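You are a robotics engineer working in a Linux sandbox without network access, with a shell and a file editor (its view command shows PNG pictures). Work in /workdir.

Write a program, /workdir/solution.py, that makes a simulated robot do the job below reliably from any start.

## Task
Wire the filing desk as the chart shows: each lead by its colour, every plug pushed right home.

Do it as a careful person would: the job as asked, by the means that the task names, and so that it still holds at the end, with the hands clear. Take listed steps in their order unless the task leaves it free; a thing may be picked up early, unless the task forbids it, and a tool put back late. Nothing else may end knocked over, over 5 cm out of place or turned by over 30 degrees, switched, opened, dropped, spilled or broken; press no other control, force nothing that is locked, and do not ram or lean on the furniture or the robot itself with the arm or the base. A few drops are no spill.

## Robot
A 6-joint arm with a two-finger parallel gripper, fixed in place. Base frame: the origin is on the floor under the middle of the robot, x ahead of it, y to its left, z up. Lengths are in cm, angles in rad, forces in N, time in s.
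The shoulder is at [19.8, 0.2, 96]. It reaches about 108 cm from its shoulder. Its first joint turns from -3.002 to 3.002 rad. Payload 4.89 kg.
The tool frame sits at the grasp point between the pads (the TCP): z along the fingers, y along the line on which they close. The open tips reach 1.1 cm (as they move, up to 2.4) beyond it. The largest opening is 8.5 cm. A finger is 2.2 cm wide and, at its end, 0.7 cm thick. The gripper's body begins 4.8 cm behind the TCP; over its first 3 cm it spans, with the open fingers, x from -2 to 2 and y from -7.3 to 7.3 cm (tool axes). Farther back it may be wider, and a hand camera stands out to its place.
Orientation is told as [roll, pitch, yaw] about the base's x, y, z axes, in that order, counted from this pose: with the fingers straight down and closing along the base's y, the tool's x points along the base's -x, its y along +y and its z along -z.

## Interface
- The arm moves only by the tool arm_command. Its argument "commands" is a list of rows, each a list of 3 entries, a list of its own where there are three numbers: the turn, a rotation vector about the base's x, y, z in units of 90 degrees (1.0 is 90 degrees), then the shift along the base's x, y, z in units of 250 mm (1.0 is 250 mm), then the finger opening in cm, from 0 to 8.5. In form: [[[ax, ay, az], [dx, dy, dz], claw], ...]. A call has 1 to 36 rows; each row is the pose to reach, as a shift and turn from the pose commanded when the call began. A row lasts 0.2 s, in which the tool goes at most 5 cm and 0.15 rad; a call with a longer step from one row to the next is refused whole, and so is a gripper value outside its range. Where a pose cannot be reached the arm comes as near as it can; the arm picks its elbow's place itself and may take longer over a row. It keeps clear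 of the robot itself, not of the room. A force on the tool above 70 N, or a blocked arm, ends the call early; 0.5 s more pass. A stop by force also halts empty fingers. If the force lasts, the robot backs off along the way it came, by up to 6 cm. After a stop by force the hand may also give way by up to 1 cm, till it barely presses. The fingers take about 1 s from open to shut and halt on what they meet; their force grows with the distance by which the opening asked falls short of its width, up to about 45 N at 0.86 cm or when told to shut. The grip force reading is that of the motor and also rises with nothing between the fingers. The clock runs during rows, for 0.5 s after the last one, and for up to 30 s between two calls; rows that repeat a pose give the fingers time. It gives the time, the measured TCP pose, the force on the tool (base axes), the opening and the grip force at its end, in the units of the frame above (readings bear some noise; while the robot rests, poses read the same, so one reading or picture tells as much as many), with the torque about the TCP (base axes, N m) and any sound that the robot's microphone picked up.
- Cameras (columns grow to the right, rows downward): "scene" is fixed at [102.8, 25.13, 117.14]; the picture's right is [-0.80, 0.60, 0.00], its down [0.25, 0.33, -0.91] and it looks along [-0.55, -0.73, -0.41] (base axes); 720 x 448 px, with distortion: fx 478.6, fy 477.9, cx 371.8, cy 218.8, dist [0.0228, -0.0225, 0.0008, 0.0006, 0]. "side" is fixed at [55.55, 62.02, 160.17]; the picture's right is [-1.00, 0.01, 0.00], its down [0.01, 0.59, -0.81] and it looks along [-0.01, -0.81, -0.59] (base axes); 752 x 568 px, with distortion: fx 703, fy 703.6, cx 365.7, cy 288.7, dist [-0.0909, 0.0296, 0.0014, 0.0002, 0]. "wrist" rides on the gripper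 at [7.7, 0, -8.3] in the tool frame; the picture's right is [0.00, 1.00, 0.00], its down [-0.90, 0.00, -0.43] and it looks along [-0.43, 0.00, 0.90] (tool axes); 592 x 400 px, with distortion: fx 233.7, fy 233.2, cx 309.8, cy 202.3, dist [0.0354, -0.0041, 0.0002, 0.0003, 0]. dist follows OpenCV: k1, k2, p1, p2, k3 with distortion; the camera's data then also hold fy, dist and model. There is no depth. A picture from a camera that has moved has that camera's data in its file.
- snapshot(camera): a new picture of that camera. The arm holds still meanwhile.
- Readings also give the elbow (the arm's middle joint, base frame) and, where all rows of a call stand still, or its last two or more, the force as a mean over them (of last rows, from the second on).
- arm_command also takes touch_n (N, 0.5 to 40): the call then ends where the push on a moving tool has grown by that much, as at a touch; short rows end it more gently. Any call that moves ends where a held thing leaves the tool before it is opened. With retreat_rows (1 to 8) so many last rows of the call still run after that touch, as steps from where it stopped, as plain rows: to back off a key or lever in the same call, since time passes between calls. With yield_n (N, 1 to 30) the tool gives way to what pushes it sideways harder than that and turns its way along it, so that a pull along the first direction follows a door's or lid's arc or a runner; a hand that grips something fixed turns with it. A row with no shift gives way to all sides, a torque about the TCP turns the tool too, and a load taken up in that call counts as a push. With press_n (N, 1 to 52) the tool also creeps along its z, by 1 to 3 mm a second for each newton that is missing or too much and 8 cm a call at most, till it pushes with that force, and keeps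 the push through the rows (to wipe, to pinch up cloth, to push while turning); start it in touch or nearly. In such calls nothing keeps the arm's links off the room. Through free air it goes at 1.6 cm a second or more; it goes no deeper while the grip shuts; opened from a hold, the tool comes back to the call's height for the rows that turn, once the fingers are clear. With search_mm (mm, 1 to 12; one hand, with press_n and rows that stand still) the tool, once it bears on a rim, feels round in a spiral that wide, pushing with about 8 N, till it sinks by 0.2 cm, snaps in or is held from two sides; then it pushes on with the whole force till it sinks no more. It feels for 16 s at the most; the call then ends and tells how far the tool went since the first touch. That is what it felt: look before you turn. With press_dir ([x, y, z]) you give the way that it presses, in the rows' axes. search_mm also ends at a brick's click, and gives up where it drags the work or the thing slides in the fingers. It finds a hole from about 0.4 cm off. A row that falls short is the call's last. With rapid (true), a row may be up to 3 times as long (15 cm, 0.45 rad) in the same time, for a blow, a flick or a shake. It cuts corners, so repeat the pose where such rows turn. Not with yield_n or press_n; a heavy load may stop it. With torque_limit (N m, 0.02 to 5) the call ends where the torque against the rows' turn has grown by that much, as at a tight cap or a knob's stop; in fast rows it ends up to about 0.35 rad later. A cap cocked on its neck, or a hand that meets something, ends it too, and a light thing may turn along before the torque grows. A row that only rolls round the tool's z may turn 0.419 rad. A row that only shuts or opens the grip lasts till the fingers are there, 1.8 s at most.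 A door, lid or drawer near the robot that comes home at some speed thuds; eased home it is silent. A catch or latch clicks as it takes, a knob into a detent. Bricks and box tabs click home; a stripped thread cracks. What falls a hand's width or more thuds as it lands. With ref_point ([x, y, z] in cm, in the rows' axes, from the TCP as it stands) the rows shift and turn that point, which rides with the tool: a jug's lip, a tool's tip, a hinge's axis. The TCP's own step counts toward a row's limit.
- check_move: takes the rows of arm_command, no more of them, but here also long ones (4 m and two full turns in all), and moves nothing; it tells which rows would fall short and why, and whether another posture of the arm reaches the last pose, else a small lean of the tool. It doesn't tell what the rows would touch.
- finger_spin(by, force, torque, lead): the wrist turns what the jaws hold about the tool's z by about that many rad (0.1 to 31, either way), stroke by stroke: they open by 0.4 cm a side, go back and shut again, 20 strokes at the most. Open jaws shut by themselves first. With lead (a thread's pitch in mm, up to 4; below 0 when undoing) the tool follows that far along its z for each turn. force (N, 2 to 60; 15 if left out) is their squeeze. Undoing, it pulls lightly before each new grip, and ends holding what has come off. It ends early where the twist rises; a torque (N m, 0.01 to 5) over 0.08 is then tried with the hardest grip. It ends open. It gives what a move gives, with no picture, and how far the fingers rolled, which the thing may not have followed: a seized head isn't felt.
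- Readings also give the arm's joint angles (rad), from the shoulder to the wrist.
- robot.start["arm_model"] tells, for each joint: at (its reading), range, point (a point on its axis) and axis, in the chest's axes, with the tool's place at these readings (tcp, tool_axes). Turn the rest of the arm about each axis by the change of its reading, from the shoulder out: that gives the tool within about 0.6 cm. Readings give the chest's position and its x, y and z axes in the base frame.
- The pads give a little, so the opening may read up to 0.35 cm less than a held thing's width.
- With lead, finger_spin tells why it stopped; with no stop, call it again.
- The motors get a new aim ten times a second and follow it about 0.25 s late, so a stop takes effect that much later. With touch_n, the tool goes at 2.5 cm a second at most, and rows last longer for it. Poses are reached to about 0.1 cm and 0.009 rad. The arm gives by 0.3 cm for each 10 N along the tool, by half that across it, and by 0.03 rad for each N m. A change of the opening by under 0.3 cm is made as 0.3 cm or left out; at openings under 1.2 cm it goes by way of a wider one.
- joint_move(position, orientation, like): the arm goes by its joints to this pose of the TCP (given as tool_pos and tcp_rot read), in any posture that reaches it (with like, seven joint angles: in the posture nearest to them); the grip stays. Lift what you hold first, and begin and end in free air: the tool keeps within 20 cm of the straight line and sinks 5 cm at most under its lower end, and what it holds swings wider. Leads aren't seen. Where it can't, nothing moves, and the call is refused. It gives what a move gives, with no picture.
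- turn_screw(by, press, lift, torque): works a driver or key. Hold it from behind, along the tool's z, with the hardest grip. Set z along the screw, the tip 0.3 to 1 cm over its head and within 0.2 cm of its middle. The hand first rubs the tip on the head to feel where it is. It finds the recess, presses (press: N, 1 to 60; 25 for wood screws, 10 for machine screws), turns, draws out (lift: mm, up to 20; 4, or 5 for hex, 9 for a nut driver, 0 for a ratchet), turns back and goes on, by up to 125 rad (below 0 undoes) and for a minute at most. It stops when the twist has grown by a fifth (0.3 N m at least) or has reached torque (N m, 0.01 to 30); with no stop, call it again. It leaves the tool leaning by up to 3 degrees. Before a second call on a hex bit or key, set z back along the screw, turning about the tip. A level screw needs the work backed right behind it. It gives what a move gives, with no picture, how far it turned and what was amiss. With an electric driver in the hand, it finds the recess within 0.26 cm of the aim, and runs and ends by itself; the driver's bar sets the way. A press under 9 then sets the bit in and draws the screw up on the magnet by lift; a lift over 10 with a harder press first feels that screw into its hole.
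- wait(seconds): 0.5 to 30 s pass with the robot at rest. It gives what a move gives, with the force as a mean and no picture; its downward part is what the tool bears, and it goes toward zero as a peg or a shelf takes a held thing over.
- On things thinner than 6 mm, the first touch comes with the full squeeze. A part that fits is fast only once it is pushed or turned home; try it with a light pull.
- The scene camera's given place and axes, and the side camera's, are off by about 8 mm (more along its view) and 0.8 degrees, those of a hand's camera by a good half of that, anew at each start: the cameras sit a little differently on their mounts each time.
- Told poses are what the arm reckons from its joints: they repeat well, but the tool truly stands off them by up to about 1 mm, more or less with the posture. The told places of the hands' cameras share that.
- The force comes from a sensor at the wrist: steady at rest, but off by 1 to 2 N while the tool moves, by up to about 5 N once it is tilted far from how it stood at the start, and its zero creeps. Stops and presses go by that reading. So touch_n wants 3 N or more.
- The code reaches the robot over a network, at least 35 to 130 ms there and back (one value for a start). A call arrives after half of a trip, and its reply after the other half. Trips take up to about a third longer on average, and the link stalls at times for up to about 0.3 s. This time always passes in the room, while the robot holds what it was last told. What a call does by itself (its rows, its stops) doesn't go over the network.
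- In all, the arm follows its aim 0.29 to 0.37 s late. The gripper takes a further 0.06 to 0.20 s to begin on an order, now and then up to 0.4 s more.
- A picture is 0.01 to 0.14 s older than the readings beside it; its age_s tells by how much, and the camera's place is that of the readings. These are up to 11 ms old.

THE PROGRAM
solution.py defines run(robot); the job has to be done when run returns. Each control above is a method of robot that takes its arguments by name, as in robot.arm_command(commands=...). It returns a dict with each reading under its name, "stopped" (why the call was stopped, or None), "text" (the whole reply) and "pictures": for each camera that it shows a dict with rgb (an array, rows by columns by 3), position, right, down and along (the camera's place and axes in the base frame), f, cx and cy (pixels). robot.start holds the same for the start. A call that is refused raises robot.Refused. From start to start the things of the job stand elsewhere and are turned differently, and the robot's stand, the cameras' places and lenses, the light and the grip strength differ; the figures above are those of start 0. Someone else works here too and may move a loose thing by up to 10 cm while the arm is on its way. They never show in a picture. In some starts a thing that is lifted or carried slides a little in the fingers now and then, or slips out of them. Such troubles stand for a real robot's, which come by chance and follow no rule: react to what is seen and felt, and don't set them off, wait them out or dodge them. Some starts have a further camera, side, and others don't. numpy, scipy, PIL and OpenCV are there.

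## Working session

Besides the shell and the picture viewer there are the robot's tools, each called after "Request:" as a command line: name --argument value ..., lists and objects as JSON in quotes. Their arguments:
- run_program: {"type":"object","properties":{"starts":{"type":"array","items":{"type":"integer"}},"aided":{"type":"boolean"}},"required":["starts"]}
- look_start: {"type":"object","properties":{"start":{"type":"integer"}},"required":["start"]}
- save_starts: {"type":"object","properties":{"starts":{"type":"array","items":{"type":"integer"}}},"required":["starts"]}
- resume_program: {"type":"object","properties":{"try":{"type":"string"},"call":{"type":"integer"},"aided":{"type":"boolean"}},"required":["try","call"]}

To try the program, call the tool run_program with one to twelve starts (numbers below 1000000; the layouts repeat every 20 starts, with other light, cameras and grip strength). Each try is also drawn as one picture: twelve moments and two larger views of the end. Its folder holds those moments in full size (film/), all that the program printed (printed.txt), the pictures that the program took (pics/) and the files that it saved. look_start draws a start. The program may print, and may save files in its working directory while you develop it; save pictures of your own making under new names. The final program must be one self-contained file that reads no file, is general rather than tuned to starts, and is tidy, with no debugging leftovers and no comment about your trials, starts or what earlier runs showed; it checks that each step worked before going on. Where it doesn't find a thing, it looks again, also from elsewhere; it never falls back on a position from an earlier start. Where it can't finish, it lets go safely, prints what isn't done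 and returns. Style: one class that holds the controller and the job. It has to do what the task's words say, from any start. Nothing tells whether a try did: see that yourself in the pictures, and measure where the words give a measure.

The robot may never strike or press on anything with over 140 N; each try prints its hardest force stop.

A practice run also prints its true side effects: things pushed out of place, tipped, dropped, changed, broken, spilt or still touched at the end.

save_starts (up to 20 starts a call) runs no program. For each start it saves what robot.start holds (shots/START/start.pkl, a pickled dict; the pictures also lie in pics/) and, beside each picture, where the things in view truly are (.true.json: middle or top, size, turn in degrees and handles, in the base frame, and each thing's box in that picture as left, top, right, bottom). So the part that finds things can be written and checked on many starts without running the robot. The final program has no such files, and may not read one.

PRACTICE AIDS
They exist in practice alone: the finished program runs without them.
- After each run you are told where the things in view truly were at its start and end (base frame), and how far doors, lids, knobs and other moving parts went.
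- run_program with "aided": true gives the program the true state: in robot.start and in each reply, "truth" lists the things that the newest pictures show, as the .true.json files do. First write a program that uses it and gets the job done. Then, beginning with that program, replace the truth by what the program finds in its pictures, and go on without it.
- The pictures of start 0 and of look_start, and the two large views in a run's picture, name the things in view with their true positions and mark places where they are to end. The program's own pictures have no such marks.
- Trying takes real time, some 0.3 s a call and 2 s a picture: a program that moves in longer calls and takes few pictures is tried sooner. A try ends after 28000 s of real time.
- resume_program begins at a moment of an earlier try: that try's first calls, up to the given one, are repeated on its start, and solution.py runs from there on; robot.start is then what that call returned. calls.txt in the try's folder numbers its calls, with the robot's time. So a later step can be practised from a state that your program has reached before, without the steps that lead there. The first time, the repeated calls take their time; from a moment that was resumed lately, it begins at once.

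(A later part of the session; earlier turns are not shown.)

```bash
cd /workdir && ls && wc -l src/*.py
```

```text
dev
pics
runs
shots
solution.py
src
src_v1
start0
view
   80 src/00_head.py
   55 src/10_camera.py
  114 src/20_motion.py
  217 src/30_row.py
  202 src/40_plugs.py
  111 src/50_find.py
  222 src/60_hands.py
  142 src/70_job.py
 1143 total
```

```bash
cd /workdir && cat src/00_head.py src/10_camera.py src/20_motion.py src/30_row.py
```

```text
"""Wires the filing desk: seven leads, fourteen plugs, each pushed home in its socket.

Places are in cm in the row frame: x along the row of devices (to the right), y into
the sockets, z up. Its origin is on the desk, under the first socket.
"""
from collections import Counter, defaultdict, namedtuple
from itertools import permutations, product

import cv2
import numpy as np
from scipy import ndimage
from scipy.optimize import least_squares
from scipy.spatial.transform import Rotation

# name: left edge, right edge, depth, height of the top, colour of the front
DEVICES = {
    "signing unit": (-3.5, 3.5, 8.5, 7.6, (25, 115, 125)),
    "backup drive": (5.1, 11.9, 11.0, 9.6, (105, 108, 110)),
    "filing computer": (13.4, 38.0, 11.0, 7.9, (28, 28, 28)),
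    "slip printer": (39.5, 50.3, 11.0, 8.7, (195, 185, 155)),
    "power unit": (51.7, 64.5, 10.0, 7.6, (205, 200, 198)),
    "line modem": (66.0, 76.2, 10.0, 7.6, (25, 52, 140)),
}
BOARD = (-6.1, 79.3, -0.4, 1.5)  # left edge, right edge, front edge, thickness
SOCKET_Z = 3.8
# name: place along the row, kind
SOCKETS = {
    "signing unit DATA": (0.0, "usb"),
    "backup drive DATA": (8.5, "usb"),
    "filing computer BACKUP": (16.1, "usb"),
    "filing computer SIGN": (20.9, "usb"),
    "filing computer PRINT": (25.7, "usb"),
    "filing computer POWER": (30.5, "barrel"),
    "filing computer NET": (35.3, "net"),
    "slip printer DATA": (42.3, "usb"),
    "slip printer POWER": (47.5, "barrel"),
    "power unit A": (53.9, "barrel"),
    "power unit B": (58.1, "barrel"),
    "power unit C": (62.3, "barrel"),
    "line modem NET": (68.5, "net"),
    "line modem POWER": (73.7, "barrel"),
}
CHART = {
    "green": ("signing unit DATA", "filing computer SIGN"),
    "purple": ("backup drive DATA", "filing computer BACKUP"),
    "white": ("filing computer PRINT", "slip printer DATA"),
    "yellow": ("filing computer NET", "line modem NET"),
    "red": ("slip printer POWER", "power unit C"),
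    "black": ("filing computer POWER", "power unit A"),
    "orange": ("power unit B", "line modem POWER"),
}
DESK = (-13.0, 86.0, -25.3)  # left edge, right edge, front edge
HUES = {"red": (-14, 10), "orange": (10, 34), "yellow": (37, 75), "green": (105, 160), "purple": (245, 295)}
# kind: the body's width, height and length, and the length of the metal tip
PLUGS = {"usb": (1.7, 1.1, 2.4, 0.9), "net": (1.5, 1.3, 2.4, 1.4), "barrel": (1.2, 1.2, 2.4, 0.9)}
BOOT = (1.0, 0.36, 0.22)  # length, and radius at the body and at the cable
CABLE_RADIUS = 0.175
PLAN_Z = 0.6  # height of the plane onto which pictures of the desk are unwarped
HOME_Y = -1.3  # where the middle of a plug's body is once it is home

HOVER_Z = 13.5  # at this height of the tool the fingers clear the devices
CARRY_Z = 5.5  # at this height a held plug clears the plugs that are home
CAMERA_BEHIND = 7.7
FINGER_REACH = 2.41
GRIP_TILT = 0.12
SNAG_N = 7.0  # a move among the leads ends where it meets this force
SOCKET_HALF = {"usb": (0.64, 0.265), "net": (0.63, 0.44), "barrel": (0.31, 0.31)}

FINGERS_DOWN = np.diag([-1.0, 1.0, -1.0])
UP = np.array([0.0, 0.0, 1.0])
INWARD = np.array([0.0, 1.0, 0.0])

# purpose: "plug in" or "move" by the plug's body, or "pull" by its cable
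Grip = namedtuple("Grip", "cost purpose tips heading opening")


class GiveUp(Exception):
    """The job cannot go on."""


class DeskWirer:
    """The controller and the job."""

    # ---------------------------------------------------------------- cameras

    def view(self, picture, on_wrist=True):
        """A picture with its camera's pose in the row frame, the mount's error taken out."""
        axes = np.array([picture["right"], picture["down"], picture["along"]], float).T
        place = np.array(picture["position"], float)
        if on_wrist:
            place = place + axes @ self.mount[:3]
            axes = axes @ Rotation.from_rotvec(self.mount[3:]).as_matrix()
        return {
            "rgb": picture["rgb"],
            "place": self.row_axes.T @ (place - self.row_origin),
            "axes": self.row_axes.T @ axes,
            "focal": np.array([picture["f"], picture.get("fy", picture["f"])], float),
            "centre": np.array([picture["cx"], picture["cy"]], float),
            "dist": np.array(picture.get("dist", np.zeros(5)), float),
        }

    @staticmethod
    def project(view, points):
        """Pixels of points; far outside the picture for points that the lens cannot see."""
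        local = (np.asarray(points, float) - view["place"]) @ view["axes"]
        depth = np.maximum(local[..., 2], 1e-3)
        x, y = local[..., 0] / depth, local[..., 1] / depth
        k1, k2, p1, p2, k3 = view["dist"]
        r2 = np.minimum(x * x + y * y, 4.0)
        radial = 1 + r2 * (k1 + r2 * (k2 + r2 * k3))
        bent = np.stack([x * radial + 2 * p1 * x * y + p2 * (r2 + 2 * x * x),
                         y * radial + p1 * (r2 + 2 * y * y) + 2 * p2 * x * y], -1)
        return np.clip(bent * view["focal"] + view["centre"], -5000, 5000)

    @staticmethod
    def rays(view, pixels):
        flat = (np.asarray(pixels, float).reshape(-1, 1, 2) - view["centre"]) / view["focal"]
        flat = cv2.undistortPoints(flat, np.eye(3), view["dist"])[:, 0]
        return np.c_[flat, np.ones(len(flat))] @ view["axes"].T

    @staticmethod
    def sample(image, pixels, border=cv2.BORDER_CONSTANT):
        """The image's values at pixels (an array of rows by columns by 2)."""
        return cv2.remap(image, pixels.astype(np.float32), None, cv2.INTER_LINEAR, borderMode=border)

    @staticmethod
    def in_picture(view, pixels, margin=1):
        rows, columns = view["rgb"].shape[:2]
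        return ((pixels >= margin) & (pixels <= np.array([columns, rows]) - 1 - margin)).all(-1)

    @staticmethod
    def box_corners(low, high):
        return np.array([[x, y, z] for x in (low[0], high[0]) for y in (low[1], high[1])
                         for z in (low[2], high[2])], float)

    # ----------------------------------------------------------------- motion

    def connect(self, robot):
        self.robot = robot
        self.reply = robot.start
        self.opening = 8.5
        self.sounds = ""
        self.mount = np.zeros(6)
        self.set_row(np.zeros(4))
        self.aim = self.base_pose()

    def base_pose(self):
        turn = Rotation.from_euler("xyz", self.reply["tcp_rot"]).as_matrix()
        return np.array(self.reply["tool_pos"], float), turn @ FINGERS_DOWN

    def pose(self, aimed=False):
        """The tool's place and axes in the row frame, as measured or as last commanded."""
        place, axes = self.aim if aimed else self.base_pose()
        return self.row_axes.T @ (place - self.row_origin), self.row_axes.T @ axes

    def force(self):
        return self.row_axes.T @ np.array(self.reply.get("mean force", self.reply["contact_force"]), float)

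    @staticmethod
    def hand(heading=0.0, tilt=0.0, roll=0.0):
        """Tool axes: facing the sockets at heading 0, the fingers leaning forward by tilt."""
        return Rotation.from_euler("ZYX", [np.pi / 2 + heading, -tilt, roll]).as_matrix() @ FINGERS_DOWN

    def rows_through(self, waypoints, step, turn_step):
        """Poses in the base frame, one for each row, along straight lines through the waypoints."""
        poses = []
        place, axes = self.aim
        for to_place, to_axes in waypoints:
            to_place = self.row_origin + self.row_axes @ np.asarray(to_place, float)
            to_axes = axes if to_axes is None else self.row_axes @ to_axes
            turn = Rotation.from_matrix(to_axes @ axes.T).as_rotvec()
            count = int(np.ceil(max(np.linalg.norm(to_place - place) / step, np.linalg.norm(turn) / turn_step, 1e-3)))
            poses += [(place + share * (to_place - place), Rotation.from_rotvec(share * turn).as_matrix() @ axes)
                      for share in np.arange(1, count + 1) / count]
            place, axes = to_place, to_axes
        return poses

    def as_rows(self, poses):
        place, axes = self.aim
        return [[(Rotation.from_matrix(a @ axes.T).as_rotvec() / (np.pi / 2)).tolist(),
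                 ((p - place) / 25).tolist(), float(self.opening)] for p, a in poses]

    def in_reach(self, waypoints):
        rows = self.as_rows(self.rows_through(waypoints, 12.0, 0.4))
        self._calls = getattr(self, "_calls", 0) + 1  # DEV
        return "fall short" not in self.robot.check_move(commands=rows)["text"]

    def follow(self, waypoints, opening=None, step=4.5, turn_step=0.14, hold=0, **options):
        """Moves through (place, axes) waypoints; tells whether it got there without a stop."""
        self.opening = self.opening if opening is None else opening
        poses = self.rows_through(waypoints, step, turn_step)
        poses += poses[-1:] * hold
        for first in range(0, len(poses), 36):
            part = poses[first:first + 36]
            rows = self.as_rows(part)
            self.reply = self.robot.arm_command(commands=rows, **options)
            self.sounds += str(self.reply.get("heard") or "")
            self.aim = place, axes = part[-1]
            self.trace(rows, options)  # DEV
            reached, turned = self.base_pose()
            off = np.linalg.norm(reached - place)
            free = np.linalg.norm(self.force()) < 3
            if self.reply["stopped"] or off > 0.5 + 0.04 * np.linalg.norm(self.force()):
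                self.aim = reached, turned
                return False
            if free:
                share = 1.0 if off > 0.2 else 0.5
                turn = Rotation.from_matrix(turned @ axes.T).as_rotvec()
                self.aim = place + share * (reached - place), Rotation.from_rotvec(share * turn).as_matrix() @ axes
        return True

    def move(self, place, axes=None, **options):
        return self.follow([(place, axes)], **options)

    def shift(self, by, **options):
        return self.move(self.pose(aimed=True)[0] + by, **options)

    def set_opening(self, opening):
        self.shift(0.0, opening=opening)

    def bear(self, direction, force, limit):
        """Edges along a direction till the tool pushes that hard or gets to the limit; tells whether it does push."""
        for _ in range(14):
            missing, left = force + self.force() @ direction, limit - self.pose()[0] @ direction
            if missing < 1.0 or left < 0.03:
                break
            if not self.shift(direction * np.clip(min(0.04 * missing, left + 0.15), 0.12, 0.35), step=0.2):
                break
        return force + self.force() @ direction < 1.0

    def relax(self):
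        """Takes the push off whatever the tool bears on."""
        self.move(self.pose()[0])

    def rise(self):
        """Lifts the empty hand till it clears the devices, shaking off a cable that it has caught."""
        for attempt, way_out in enumerate(((0, -1.5, -1), (1.5, -1, -1), (-3, 0, -1), (1.5, 2, -1)) * 2):
            place = self.pose(aimed=True)[0]
            if place[2] > HOVER_Z - 0.3 or self.move((*place[:2], HOVER_Z), touch_n=max(SNAG_N, 4.0 * attempt)):
                return
            self.note("WARN rise stopped", self.force().round(1))  # DEV
            self.shift(np.array(way_out, float), opening=min(self.opening + 1.0, 5.0), touch_n=SNAG_N)
        raise GiveUp("the hand is caught")

    def snapshot(self, camera="wrist"):
        picture = self.robot.snapshot(camera=camera)["pictures"][camera]
        self.keep(picture, camera)  # DEV
        return picture

    # ------------------------------------------------------- the row of devices

    def set_row(self, pose):
        """pose: the row frame's origin in the base frame, and its turn about the vertical."""
        self.row_pose = np.array(pose, float)
        self.row_origin = self.row_pose[:3]
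        self.row_axes = Rotation.from_euler("z", pose[3]).as_matrix()

    @staticmethod
    def colour_blobs(rgb, hues):
        """Middles of the largest patches of a strong colour within these hues (degrees)."""
        hsv = cv2.cvtColor(cv2.GaussianBlur(rgb, (0, 0), 1.0), cv2.COLOR_RGB2HSV)
        hue = hsv[..., 0] * 2.0
        mask = (hue >= hues[0]) & (hue <= hues[1]) & (hsv[..., 1] > 100) & (hsv[..., 2] > 40)
        mask = cv2.morphologyEx(mask.astype(np.uint8), cv2.MORPH_CLOSE, np.ones((3, 3), np.uint8))
        mask = cv2.morphologyEx(mask, cv2.MORPH_OPEN, np.ones((3, 3), np.uint8))
        _, _, stats, middles = cv2.connectedComponentsWithStats(mask)
        order = 1 + np.argsort(-stats[1:, cv2.CC_STAT_AREA])[:20]
        return [middles[i] for i in order if stats[i, cv2.CC_STAT_AREA] >= 25]

    def row_likeness(self, view):
        """How well the picture shows the devices' colours where the row frame has them (up to 1)."""
        boxes = [(self.box_corners((left, 0, BOARD[3]), (right, depth, top)), colour)
                 for left, right, depth, top, colour in DEVICES.values()]
        labels = np.zeros(view["rgb"].shape[:2], np.uint8)
        for i in sorted(range(len(boxes)), key=lambda i: -abs(boxes[i][0][:, 0].mean() - view["place"][0])):
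            hull = cv2.convexHull(self.project(view, boxes[i][0]).astype(np.int32))
            cv2.fillConvexPoly(labels, hull, i + 1)
        seen = [view["rgb"][labels == i + 1] for i in range(len(boxes))]
        if min(map(len, seen)) < 10:
            return -1.0
        seen = np.concatenate([part[np.linspace(0, len(part) - 1, 200).astype(int)] for part in seen])
        wanted = np.repeat([colour for _, colour in boxes], 200, axis=0)
        mix = np.array([[0.2, 0.2, 0.2], [1.0, -1.0, 0.0], [0.0, 1.0, -1.0]]).T
        seen, wanted = ((colours - colours.mean(0)) @ mix for colours in (seen, wanted))
        return float((seen * wanted).sum() / np.sqrt((seen ** 2).sum() * (wanted ** 2).sum() + 1e-9))

    def guess_row(self, picture, on_wrist):
        """Likeness and rough pose of the row, from the teal and the blue device at its ends."""
        self.set_row(np.zeros(4))
        base = self.view(picture, on_wrist)
        ends = np.array([[(left + right) / 2, 0.3 * depth, 0.75 * top] for left, right, depth, top, _ in
                         (DEVICES["signing unit"], DEVICES["line modem"])])
        best = (-1.0, None)
        blues = self.colour_blobs(base["rgb"], (208, 240))
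        for teal in self.colour_blobs(base["rgb"], (168, 198)):
            for blue in blues:
                rays = self.rays(base, [teal, blue])
                if (rays[:, 2] > -0.05).any():
                    continue
                rays /= -rays[:, 2:]
                drop = (ends[1, 0] - ends[0, 0]) / max(np.linalg.norm(rays[1] - rays[0]), 1e-6)
                first, last = base["place"] + drop * rays
                turn = np.arctan2(*(last - first)[1::-1])
                axes = Rotation.from_euler("z", turn).as_matrix()
                middle = (first + last) / 2
                if not (40 < middle[2] < 120 and 35 < middle @ axes[:, 1] and np.hypot(*middle[:2]) < 130):
                    continue
                self.set_row([*(middle - axes @ ends.mean(0)), turn])
                likeness = self.row_likeness(self.view(picture, on_wrist))
                if likeness > best[0]:
                    best = (likeness, self.row_pose)
        return best

    @staticmethod
    def draw_fronts(x, z, step):
        """What the devices' fronts look like on a grid of places."""
        def inside(distance):
            return np.clip(0.5 - distance / step, 0, 1)[..., None]

        def paint(distance, colour):
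            image[:] += inside(distance) * (np.array(colour) - image)

        image = np.full(x.shape + (3,), 135.0)
        paint(np.maximum(np.maximum(BOARD[0] - x, x - BOARD[1]), abs(z - 1.6) - 1.4), (130, 88, 50))
        for left, right, _, top, colour in DEVICES.values():
            paint(np.maximum(np.maximum(left - x, x - right), np.maximum(BOARD[3] - z, z - top)), colour)
        for place, kind in SOCKETS.values():
            if x.min() - 1 < place < x.max() + 1:
                across, up = abs(x - place), abs(z - SOCKET_Z)
                half = SOCKET_HALF[kind]
                edge = np.hypot(across, up) - half[0] if kind == "barrel" else np.maximum(across - half[0], up - half[1])
                paint(edge - 0.12, (150, 150, 150))
                paint(edge, (28, 28, 28))
        return image.astype(np.float32)

    def match_front(self, view, middle, half, reach, step):
        """Where the picture shows the piece of the fronts round middle: (pixel, likeness) or None."""
        def grid(extra):
            counts = np.round(np.array(half) / step).astype(int) + extra
            return np.meshgrid(middle[0] + step * np.arange(-counts[0], counts[0] + 1),
                               middle[2] + step * np.arange(-counts[1], counts[1] + 1))

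        slack = int(reach / step)
        x, z = grid(slack)
        pixels = self.project(view, np.stack([x, 0 * x, z], -1))
        if not self.in_picture(view, pixels[slack:-slack, slack:-slack]).all():
            return None
        blur = 0.9 * np.linalg.norm(middle - view["place"]) / view["focal"][0] / step
        wanted = cv2.GaussianBlur(self.draw_fronts(*grid(0), step), (0, 0), blur)
        seen = self.sample(view["rgb"].astype(np.float32), pixels, cv2.BORDER_REPLICATE)
        score = cv2.matchTemplate(seen, wanted, cv2.TM_CCOEFF_NORMED)
        j, i = np.unravel_index(score.argmax(), score.shape)
        if min(i, j) == 0 or max(i, j) == 2 * slack:
            return None
        fine = [0.5 * (a - c) / min(a - 2 * b + c, -1e-9) for a, b, c in (score[j, i - 1:i + 2], score[j - 1:j + 2, i])]
        shift = step * np.array([i + fine[0] - slack, 0.0, j + fine[1] - slack])
        return self.project(view, middle + shift), float(score[j, i])

    def fit_row(self, sightings, free_mount, pixel_noise):
        """Fits the row's pose, and the camera's mount, to sightings: (picture, points, pixels)."""
        def misfit(values):
            self.set_row(values[:4])
            if free_mount:
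                self.mount = values[4:]
            errors = [(self.project(self.view(picture), points) - pixels).ravel() / pixel_noise
                      for picture, points, pixels in sightings]
            return np.concatenate(errors + [self.mount / ([0.6] * 3 + [0.012] * 3)])

        start = np.r_[self.row_pose, self.mount] if free_mount else self.row_pose
        fit = least_squares(misfit, start, loss="soft_l1", x_scale="jac")
        fit = least_squares(misfit, fit.x, loss="cauchy", x_scale="jac")
        return np.hypot(*misfit(fit.x)[:-6].reshape(-1, 2).T) * pixel_noise

    def fit_row_to_fronts(self, pictures):
        """Moves the row frame onto the devices' fronts; tells whether the pictures bear it out."""
        ends = list(DEVICES.values())
        joints = [ends[0][0]] + [(a[1] + b[0]) / 2 for a, b in zip(ends, ends[1:])] + [ends[-1][1]]
        for reach in (4.0, 2.0, 1.0):
            sightings = []
            for picture in pictures:
                view = self.view(picture)
                points = [np.array([x, 0.0, 2.4]) for x in joints]
                found = [(point, self.match_front(view, point, (4.0, 2.8), reach, 0.12)) for point in points]
                found = [(point, match[0]) for point, match in found if match and match[1] > 0.6]
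                if found:
                    sightings.append((picture, *map(np.array, zip(*found))))
            if sum(len(points) for _, points, _ in sightings) < 4:
                return False
            errors = self.fit_row(sightings, False, 2.0)
        return (errors < 4.0).sum() >= 4

    def sight_sockets(self, picture, reach):
        view = self.view(picture)
        found = []
        for place, _ in SOCKETS.values():
            point = np.array([place, 0.0, SOCKET_Z])
            towards = view["place"] - point
            if np.linalg.norm(towards) < 27 and -towards[1] > 0.35 * np.linalg.norm(towards):
                match = self.match_front(view, point, (1.0, 0.8), reach, 0.035)
                if match and match[1] > 0.8:
                    found.append((point, match[0]))
        return [(picture, *map(np.array, zip(*found)))] if found else []

    def fit_row_to_sockets(self, pictures):
        """Fits the row frame and the camera's mount to the sockets; tells whether they agree."""
        for reach in (1.2, 0.4):
            sightings = sum((self.sight_sockets(picture, reach) for picture in pictures), [])
            if sum(len(points) for _, points, _ in sightings) < 10:
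                return False
            errors = self.fit_row(sightings, True, 0.3)
        self.note("calibration", len(errors), np.median(errors).round(2), errors.max().round(2), self.mount.round(4), self.row_pose.round(3))  # DEV
        return (errors < 0.8).sum() >= 18

    def rough_row(self, pictures):
        guesses = [self.guess_row(picture, name == "wrist") for name, picture in pictures.items()]
        guesses = [guess for guess in guesses if guess[0] > 0.3]
        return max(guesses, key=lambda guess: guess[0])[1] if guesses else None

    def locate_row(self):
        """Finds the row of devices and calibrates the wrist camera on its sockets."""
        pictures = self.robot.start["pictures"]
        for look in range(6):
            pose = self.rough_row(pictures)
            if pose is not None and self.close_in_on_row(pose, 8.0 * (look % 3 - 1) * bool(look)):
                return
            self.look_around(look)
            pictures = {name: self.snapshot(name) for name in self.robot.start["pictures"]}
        raise GiveUp("the row of devices was not found")

    def look_around(self, look):
        """Swings the raised hand to another bearing, its camera looking outward."""
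        self.mount = np.zeros(6)
        self.set_row(np.zeros(4))
        place = self.pose()[0]
        now = np.arctan2(place[1], place[0])
        bearings = np.linspace(now, (0.0, 0.7, -0.7)[look % 3], 4)
        self.follow([((48 * np.cos(b), 48 * np.sin(b), 110.0), self.hand(b - np.pi / 2, 0.3)) for b in bearings])

    def close_in_on_row(self, pose, aside):
        self.set_row(pose)
        self.move((36.0 + aside, -15.0, 28.0), self.hand(0, 0.3))
        wide = self.snapshot()
        likeness, nearer = self.guess_row(wide, True)
        for start in ([nearer] if likeness > 0.3 else []) + [pose]:
            self.set_row(start)
            if self.fit_row_to_fronts([wide]):
                break
        else:
            return False
        self.note("rough", pose, nearer, round(likeness, 2), self.row_pose)  # DEV
        pictures = []
        for x, y, z, heading, tilt, roll in ((62, -8, 10, 0, 0.7, 0), (69, -5, 8, 0, 0.15, 0),
                                             (53, -7, 8, -0.6, 0.3, 0), (42, -7, 8, 0.6, 0.3, 0),
                                             (33, -7, 10, 0, 0.2, 0.4), (22, -7, 10, 0, 0.2, -0.4),
                                             (13, -8, 10, 0, 0.7, 0), (4, -5, 8, 0, 0.15, 0)):
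            poses = (((x, y, z), self.hand(share * heading, share * tilt, share * roll)) for share in (1, 0.7, 0.4))
            pose = next((pose for pose in poses if self.in_reach([pose])), None)
            if pose is None:
                continue
            if not self.follow([pose], hold=1):
                break
            pictures.append(self.snapshot())
            if len(pictures) == 1:
                self.fit_row_to_fronts([wide] + pictures)
        return self.fit_row_to_sockets(pictures)
```

```bash
cd /workdir && cat src/40_plugs.py src/50_find.py
```

```text
    # ---------------------------------------------------------- leads and plugs

    def plan(self, picture, low, high, step):
        """The desk between two corners, unwarped to a level plane, with each lead's colour picked out."""
        view = self.view(picture)
        x, y = np.meshgrid(np.arange(low[0], high[0], step), np.arange(low[1], high[1], step))
        pixels = self.project(view, np.stack([x, y, np.full_like(x, PLAN_Z)], -1))
        rgb = self.sample(cv2.GaussianBlur(view["rgb"].astype(np.float32), (0, 0), 0.5), pixels, cv2.BORDER_REPLICATE)
        short_of_fingers = pixels[..., 1] < view["centre"][1] + 0.11 * view["focal"][1]
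        plan = {"place": view["place"], "low": np.array(low, float), "step": step}

        def covered(corner, opposite):
            outline = cv2.convexHull(self.on_plan(plan, self.box_corners(corner, opposite)).round().astype(np.int32))
            return cv2.fillConvexPoly(np.zeros(x.shape, np.uint8), outline, 1) > 0

        seen = self.in_picture(view, pixels) & short_of_fingers
        seen &= ~covered((BOARD[0] - 0.1, BOARD[2] - 0.1, 0), (BOARD[1] + 0.1, 11, BOARD[3]))
        for left, right, depth, top, _ in DEVICES.values():
            seen &= ~covered((left, 0, 0), (right, depth, top))
        desk = seen & covered((DESK[0] + 0.3, DESK[2] + 0.3, 0), (DESK[1] - 0.3, 11, 0))
        plan["seen"] = seen.astype(np.float32)
        plan["maps"] = self.lead_maps(rgb, seen, desk, step)
        plan["rgb"] = rgb  # DEV
        return plan

    @staticmethod
    def lead_maps(rgb, seen, desk, step):
        """For each lead, how much each place looks like it (0 to 1)."""
        def ramp(values, zero, one):
            return np.clip((values - zero) / (one - zero), 0, 1)

        def glare(levels):
            return -np.log(1 - levels / 262)

        if desk.sum() < 100:
            return {colour: np.zeros(desk.shape, np.float32) for colour in CHART}
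        grey = np.median(rgb[desk], axis=0) + 1
        hue, saturation, value = cv2.split(cv2.cvtColor((rgb / grey).astype(np.float32), cv2.COLOR_RGB2HSV))
        chroma = saturation * value
        maps = {}
        for colour, (first, last) in HUES.items():
            off = abs((hue - (first + last) / 2 + 180) % 360 - 180) - (last - first) / 2
            maps[colour] = ramp(off, 2, -2) * ramp(chroma / (value + 0.25), 0.11, 0.32) * seen
        plain = (1 - np.max(list(maps.values()), axis=0)) * desk
        light = rgb.mean(-1) + 1

        def without(mask):
            mask = ndimage.binary_dilation(mask, iterations=round(0.2 / step))
            return light[tuple(ndimage.distance_transform_edt(mask, return_distances=False, return_indices=True))]

        def crispness(image):
            return image / cv2.GaussianBlur(image, (0, 0), 0.3 / step)

        ground = cv2.medianBlur(without(plain < 0.8).astype(np.uint8), 2 * int(2.6 / step) + 1) + 1.0
        bright = (plain * ramp(glare(light) / glare(ground), 1.08, 1.36)
                  * ramp(glare(light) / glare(grey.mean()), 0.7, 1.0) * ramp(chroma, 0.22, 0.12))
        edges = cv2.GaussianBlur(crispness(glare(without((plain < 0.8) | (light < 0.5 * ground)))), (0, 0), 0.1 / step)
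        sharp = ndimage.binary_dilation((edges > 1.09) & (bright > 0.5), iterations=round(1.0 / step), mask=bright > 0.5)
        maps["white"] = bright * ndimage.binary_dilation(sharp, iterations=2)
        things = np.maximum(maps["white"], desk - plain)
        shade = 1 - np.minimum(1.4 * cv2.GaussianBlur(things, (0, 0), 0.5 / step), 0.45)
        dark = crispness(without((plain < 0.8) | (maps["white"] > 0.2))) ** 0.7 * light / (ground * shade)
        maps["black"] = plain * ramp(dark, 0.66, 0.42) * ramp(light / grey.mean(), 0.8, 0.6)
        return {colour: found.astype(np.float32) for colour, found in maps.items()}

    @staticmethod
    def on_plan(plan, points):
        """Where a plan shows points, in its columns and rows."""
        points = np.asarray(points, float)
        place = plan["place"]
        stretch = (place[2] - PLAN_Z) / np.maximum(place[2] - points[..., 2:], 1.0)
        return (place[:2] + (points[..., :2] - place[:2]) * stretch - plan["low"]) / plan["step"]

    def read(self, plan, image, points):
        """The values of one of a plan's images at points in space."""
        pixels = self.on_plan(plan, points)
        values = ndimage.map_coordinates(image, pixels.reshape(-1, 2).T[::-1], order=1)
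        return values.reshape(pixels.shape[:-1])

    @staticmethod
    def plug_size(colour):
        return PLUGS[SOCKETS[CHART[colour][0]][1]]

    @staticmethod
    def plug_points(pose, local):
        """Points given across, along and up a plug; pose: its body's middle, heading, pitch and roll."""
        return pose[:3] + np.asarray(local, float) @ Rotation.from_euler("ZXY", pose[3:6]).as_matrix().T

    def spot_plugs(self, plan, colour):
        """Rough poses of this colour's plugs in a plan, taken to lie flat: (likeness, pose), best first."""
        width, height, length, _ = self.plug_size(colour)
        found = plan["maps"][colour]
        solid = cv2.blur(found, (int(0.9 / plan["step"]) | 1,) * 2)
        solid = cv2.GaussianBlur(solid, (0, 0), 0.3 / plan["step"])
        labels, count = ndimage.label((solid > 0.45) & (solid == ndimage.maximum_filter(solid, int(1.1 / plan["step"]))))
        peaks = ndimage.center_of_mass(labels > 0, labels, range(1, count + 1))
        w, l = width / 2, length / 2
        parts = (([(a, b) for a in (0.15 - w, w - 0.15) for b in np.linspace(0.15 - l, l - 0.15, 6)], 1.0),
                 ([(0, -l - b) for b in (0.3, 0.7, 1.2, 1.6, 2.0)], 0.35),
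                 ([(a, b) for a in (-w - 0.5, w + 0.5) for b in np.linspace(-l, l, 5)], -0.6),
                 ([(a, -l - b) for a in (-0.7, 0.7) for b in (0.6, 1.0, 1.4)], -0.4),
                 ([(a, l + b) for a in (-w, 0, w) for b in (0.5, 1.5, 2.0)], -0.4))
        flat = np.concatenate([points for points, _ in parts]) @ [1, 1j]
        weights = np.concatenate([np.full(len(points), weight / len(points)) for points, weight in parts]) / 1.35
        shifts = (np.arange(-0.9, 1.0, 0.18)[:, None] + 1j * np.arange(-0.9, 1.0, 0.18)).ravel()
        headings = np.arange(-np.pi, np.pi, np.pi / 24)
        spots = []
        for row, column in sorted(peaks, key=lambda p: -solid[int(p[0]), int(p[1])])[:6]:
            middle = (plan["low"] + plan["step"] * np.array([column, row])) @ [1, 1j] + shifts
            places = middle[:, None, None] + np.exp(1j * headings)[:, None] * flat
            scores = self.read(plan, found, np.stack([places.real, places.imag, 0 * places.real + PLAN_Z], -1)) @ weights
            i, j = np.unravel_index(scores.argmax(), scores.shape)
            spots.append((scores[i, j], np.array([middle[i].real, middle[i].imag, height / 2, headings[j], 0, 0])))
        return self.distinct(spots, 1.1)

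    @staticmethod
    def distinct(spots, apart):
        """The (likeness, pose) pairs that have no better one near them, best first."""
        kept = []
        for spot in sorted(spots, key=lambda spot: -spot[0]):
            if all(np.linalg.norm(spot[1][:2] - other[1][:2]) > apart for other in kept):
                kept.append(spot)
        return kept

    def plug_outline(self, plan, colour, pose, places):
        """For places on a plan, how far outside the plug's body, its boot and its tip each lies (cm)."""
        width, height, length, tip = self.plug_size(colour)

        def outside_box(low, high):
            corners = self.on_plan(plan, self.plug_points(pose, self.box_corners(low, high)))
            hull = corners[cv2.convexHull(corners.astype(np.float32), returnPoints=False)[:, 0]]
            sides = np.roll(hull, -1, axis=0) - hull
            normals = sides[:, ::-1] * [1, -1] / (np.linalg.norm(sides, axis=1, keepdims=True) + 1e-9)
            return (places @ normals.T - (hull * normals).sum(1)).max(1) * plan["step"]

        half = np.array([width, length, height]) / 2
        ends = self.on_plan(plan, self.plug_points(pose, [(0, -half[1], 0), (0, -half[1] - BOOT[0], 0)]))
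        along = (places - ends[0]) @ (ends[1] - ends[0]) / (np.sum((ends[1] - ends[0]) ** 2) + 1e-9)
        along = np.clip(along, 0, 1.8)
        boot = np.linalg.norm(places - ends[0] - along[:, None] * (ends[1] - ends[0]), axis=1) * plan["step"]
        boot -= np.interp(along, (0, 1, 1.1), (BOOT[1], BOOT[2], CABLE_RADIUS))
        metal = outside_box((0.25 - half[0], half[1], -0.3), (half[0] - 0.25, half[1] + tip, 0.3))
        return outside_box(0.05 - half, half - 0.05) - 0.05, boot, metal

    def fit_plug(self, plans, colour, pose, level=False):
        """Fits a plug's outline to the plans, trusting the clearer ones more: (likeness, pose)."""
        half = np.array(self.plug_size(colour))[[0, 2, 1]] / 2
        corners = self.box_corners(-half, half)
        rest = np.r_[pose, 0.0]
        slack = np.array([9, 9, 0.01, 9, 0.01, 0.01, 0.08] if level else [9, 9, 1.0, 9, 0.25, 0.2, 0.08])
        values, trust = rest, np.ones(len(plans))

        def errors_in_plans(values):
            for plan, (places, found, weights) in zip(plans, patches):
                body, boot, _ = self.plug_outline(plan, colour, values[:6], places)
                yield (0.5 - 0.5 * np.tanh((np.minimum(body, boot) - values[6]) / softness) - found) * weights

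        def misfit(values):
            sunk = min(self.plug_points(values, corners)[:, 2].min(), 0)
            return np.concatenate([(values - rest) / slack, [sunk / 0.02],
                                   *(errors * share for errors, share in zip(errors_in_plans(values), trust))])

        for softness in (0.25, 0.1):
            patches = [self.plug_patch(plan, colour, values[:6], 0.3 + 2 * softness) for plan in plans]
            values = self.descend(misfit, values)
            spread = np.array([np.sqrt((np.sum(errors ** 2) + 10) / (np.sum(weights ** 2) + 20))
                               for errors, (_, _, weights) in zip(errors_in_plans(values), patches)])
            trust = (spread.min() / spread) ** 2
        return float(1 - 2 * np.sort(spread)[:2].mean()), values[:6]

    @staticmethod
    def descend(misfit, values):
        """A few damped Gauss-Newton steps towards the values with the least misfit."""
        errors = misfit(values)
        for _ in range(8):
            slopes = np.array([misfit(values + nudge) - errors for nudge in 0.005 * np.eye(len(values))]) / 0.005
            step = np.linalg.solve(slopes @ slopes.T + 10 * np.eye(len(values)), -slopes @ errors)
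            for share in (1, 0.4, 0.1):
                trial = misfit(values + share * step)
                if trial @ trial < errors @ errors:
                    values, errors = values + share * step, trial
                    break
            if abs(share * step).max() < 0.01:
                break
        return values

    def plug_patch(self, plan, colour, pose, margin):
        """The places round a plug that tell about its outline, what they show, and their weights."""
        offsets = np.arange(-3.6, 3.7, 0.12) / plan["step"]
        places = self.on_plan(plan, pose[:3]) + np.stack(np.meshgrid(offsets, offsets), -1).reshape(-1, 2)
        body, boot, metal = self.plug_outline(plan, colour, pose, places)
        keep = (body < margin) | (boot < margin)
        keep &= np.linalg.norm(places - self.on_plan(plan, pose[:3]), axis=1) * plan["step"] < 2.9
        if colour not in HUES:
            keep &= (metal > 0.15) | (body < 0)
        places = places[keep]
        others = np.max([found for name, found in plan["maps"].items() if name != colour and name in HUES], axis=0)
        found, seen, others = (ndimage.map_coordinates(image, places.T[::-1], order=1)
                               for image in (plan["maps"][colour], plan["seen"], others))
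        shiny = (colour == "black") * (body[keep] < -0.1) * (1 - found)
        return places, found, (seen > 0.99) * (1 - 0.7 * others) * (1 - 0.5 * shiny)


    # ---------------------------------------------------------- finding the plugs

    def open_sockets(self, colour):
        return [socket for socket in CHART[colour] if socket not in self.seated]

    def is_loose(self, colour, pose, plan):
        """Whether a plug spotted in a plan is something other than one that is home."""
        homes = [(SOCKETS[socket][0], HOME_Y, SOCKET_Z) for socket in CHART[colour] if socket in self.seated]
        return all(np.linalg.norm(self.on_plan(plan, home) - self.on_plan(plan, pose[:3])) * plan["step"] > 1.6
                   for home in homes)

    def misses_near(self, colour, place, radius):
        """How often taking hold of a lead has failed about here."""
        return sum(np.linalg.norm(place[:2] - miss[:2]) < radius for miss in self.misses[colour])

    def look_down(self, x, y, z=HOVER_Z):
        """A wrist picture with the camera over (x, y), as far as the room and the arm allow."""
        self.rise()
        place = np.array([np.clip(x, -12.0, 77.0), min(y + CAMERA_BEHIND, 1.5), z])
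        for _ in range(4):
            if np.hypot(*(self.row_origin + self.row_axes @ place)[:2]) < 85 or self.in_reach([(place, self.hand())]):
                break
            place[1] -= 1.5
        self.move(place, self.hand(), hold=1)
        return self.snapshot()

    def survey(self, colours, near=None):
        """Looks along the desk till it has seen the loose plugs of these leads; notes their poses."""
        aside, y, z = ((0, -17, 21), (9, -12, 17), (-5, -19, 16), (4, -9, 24))[max(self.unseen[c] for c in colours) % 4]
        stations = list(np.arange(-1.0, 77.0, 19.0) + aside) + [-10.0] * (aside > 5)
        near = self.pose()[0][0] if near is None else near
        if len(colours) == 1:
            stations = [near + aside] + sorted(stations, key=lambda x: abs(x - near))
        else:
            known = np.array([pose[0] for colour in colours for pose in self.loose[colour]] or stations)
            stations.sort(key=lambda x: (min(abs(x - known)) > 11, x if near < 38 else -x))
        spots = {colour: [] for colour in colours}
        for x in stations:
            self.tag = "survey"  # DEV
            plan = self.plan(self.look_down(x, y, z), (x - 17, DESK[2] - 3), (x + 17, 2), 0.1)
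            for colour in colours:
                rough = [spot for spot in self.spot_plugs(plan, colour)
                         if spot[0] > 0.45 and abs(spot[1][0] - x) < 14.5 and self.is_loose(colour, spot[1], plan)]
                spots[colour] += [(score - 0.08 * self.misses_near(colour, pose, 1.5), pose) for score, pose in rough]
                spots[colour] = self.distinct(spots[colour], 1.8)[:len(self.open_sockets(colour))]
            if all(sum(spot[0] > 0.72 for spot in spots[colour]) == len(self.open_sockets(colour)) for colour in colours):
                break
        self.note("survey", {c: [(round(s, 2), p[[0, 1, 3]].round(1).tolist()) for s, p in spots[c]] for c in spots})  # DEV
        for colour in colours:
            self.loose[colour] = [pose for _, pose in spots[colour]]
            self.unseen[colour] += sum(score > 0.62 for score, _ in spots[colour]) < len(self.open_sockets(colour))

    def examine(self, rough):
        """Plans of the desk round a plug, seen from three sides."""
        side = 8 if self.pose()[0][0] > rough[0] else -8
        middle = np.clip(rough[0], -6.0, 71.0)
        pictures = [self.look_down(x, rough[1] + dy) for x, dy in
                    ((middle + side, -6.0), (middle - side, -6.0), (rough[0], 1.0))]
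        return [self.plan(picture, rough[:2] - (12, 12), rough[:2] + (12, 9), 0.08) for picture in pictures]

    def recognise(self, colour, rough, plans):
        """The pose of the plug that the plans show near a rough one, or None."""
        spots = [spot for plan in plans for spot in self.spot_plugs(plan, colour)
                 if spot[0] > 0.45 and np.linalg.norm(spot[1][:2] - rough[:2]) < 3 and self.is_loose(colour, spot[1], plan)]
        if not spots:
            return None
        best = max(spots, key=lambda spot: spot[0] - 0.1 * np.linalg.norm(spot[1][:2] - rough[:2]))[1]
        start = best.copy()
        start[:2] = np.mean([pose[:2] for _, pose in spots if np.linalg.norm(pose[:2] - best[:2]) < 1.2], axis=0)
        likeness, pose = self.fit_plug(plans, colour, start)
        self.note("close", colour, round(likeness, 2), pose.round(2), [round(s[0], 2) for s in spots])  # DEV
        return pose if likeness > 0.25 else None

    def trace_cable(self, colour, pose, plans):
        """Points half a centimetre apart along a plug's cable, from its boot on, as far as it is seen."""
        images = [cv2.GaussianBlur(np.maximum(plan["maps"][colour], 0.55 * np.max(list(plan["maps"].values()), axis=0)),
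                                   (0, 0), 0.1 / plan["step"]) for plan in plans]
        bends, climbs = np.array(list(product(np.linspace(-0.3, 0.3, 7), (-0.18, 0, 0.18)))).T
        paths = self.plug_points(pose, [(0, -self.plug_size(colour)[2] / 2 - BOOT[0], 0)])[None]
        headings, scores, support = pose[3:4], np.zeros(1), np.ones((1, 1))
        for _ in range(18):
            turned = headings[:, None] + bends
            ends = paths[:, -1:] + np.stack([0.5 * np.sin(turned), -0.5 * np.cos(turned), 0 * turned + climbs], -1)
            ends[..., 2] = np.maximum(ends[..., 2], CABLE_RADIUS)
            found = sum(self.read(plan, image, ends) for plan, image in zip(plans, images))
            found /= np.maximum(sum(self.read(plan, plan["seen"], ends) for plan in plans), 2)
            totals = scores[:, None] + found - 0.4 * abs(bends) - 0.1 * abs(climbs) - 0.02 * ends[..., 2]
            i, j = np.unravel_index(np.argsort(-totals, axis=None)[:200], totals.shape)
            paths, support = np.concatenate([paths[i], ends[i, j][:, None]], 1), np.c_[support[i], found[i, j]]
            headings, scores = turned[i, j], totals[i, j]
        lost = np.flatnonzero(np.r_[np.maximum(support[0, 1:], support[0, :-1]), 0] < 0.4)[0]
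        return paths[0, :max(lost, 1)]

    def clutter(self, colour, pose, cable, plans):
        """Points, 0.2 cm apart, that things other than this plug and its cable fill."""
        points = np.stack(np.meshgrid(np.arange(-10, 10, 0.2) + pose[0], np.arange(-11, 7, 0.2) + pose[1],
                                      np.arange(0.2, 4.9, 0.2)), -1).reshape(-1, 3)
        views = []
        for plan in plans:
            rows, columns = plan["seen"].shape
            places = np.stack(np.meshgrid(np.arange(columns), np.arange(rows)), -1).reshape(-1, 2)
            body, boot, metal = np.reshape(self.plug_outline(plan, colour, pose, places), (3, rows, columns))
            line = cv2.polylines(np.ones((rows, columns), np.uint8), [self.on_plan(plan, cable).round().astype(np.int32)], False, 0)
            outside = np.min([body, boot, metal, ndimage.distance_transform_edt(line) * plan["step"] - 0.25], axis=0)
            blocked = np.max([*plan["maps"].values(), outside < 0.1, 1 - plan["seen"]], axis=0)
            points = points[self.read(plan, 1 - blocked, points) < 0.5]
            foreign = {"white": (outside if colour == "black" else metal) > 0.25, "black": metal > 0.25, colour: outside > 0.3}
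            views.append([found * foreign.get(name, 1) for name, found in plan["maps"].items()])
        sightings = sum(np.array([self.read(plan, found, points) > 0.5 for found in maps], int) for plan, maps in zip(plans, views))
        return points[sightings.max(0) >= 2]
```

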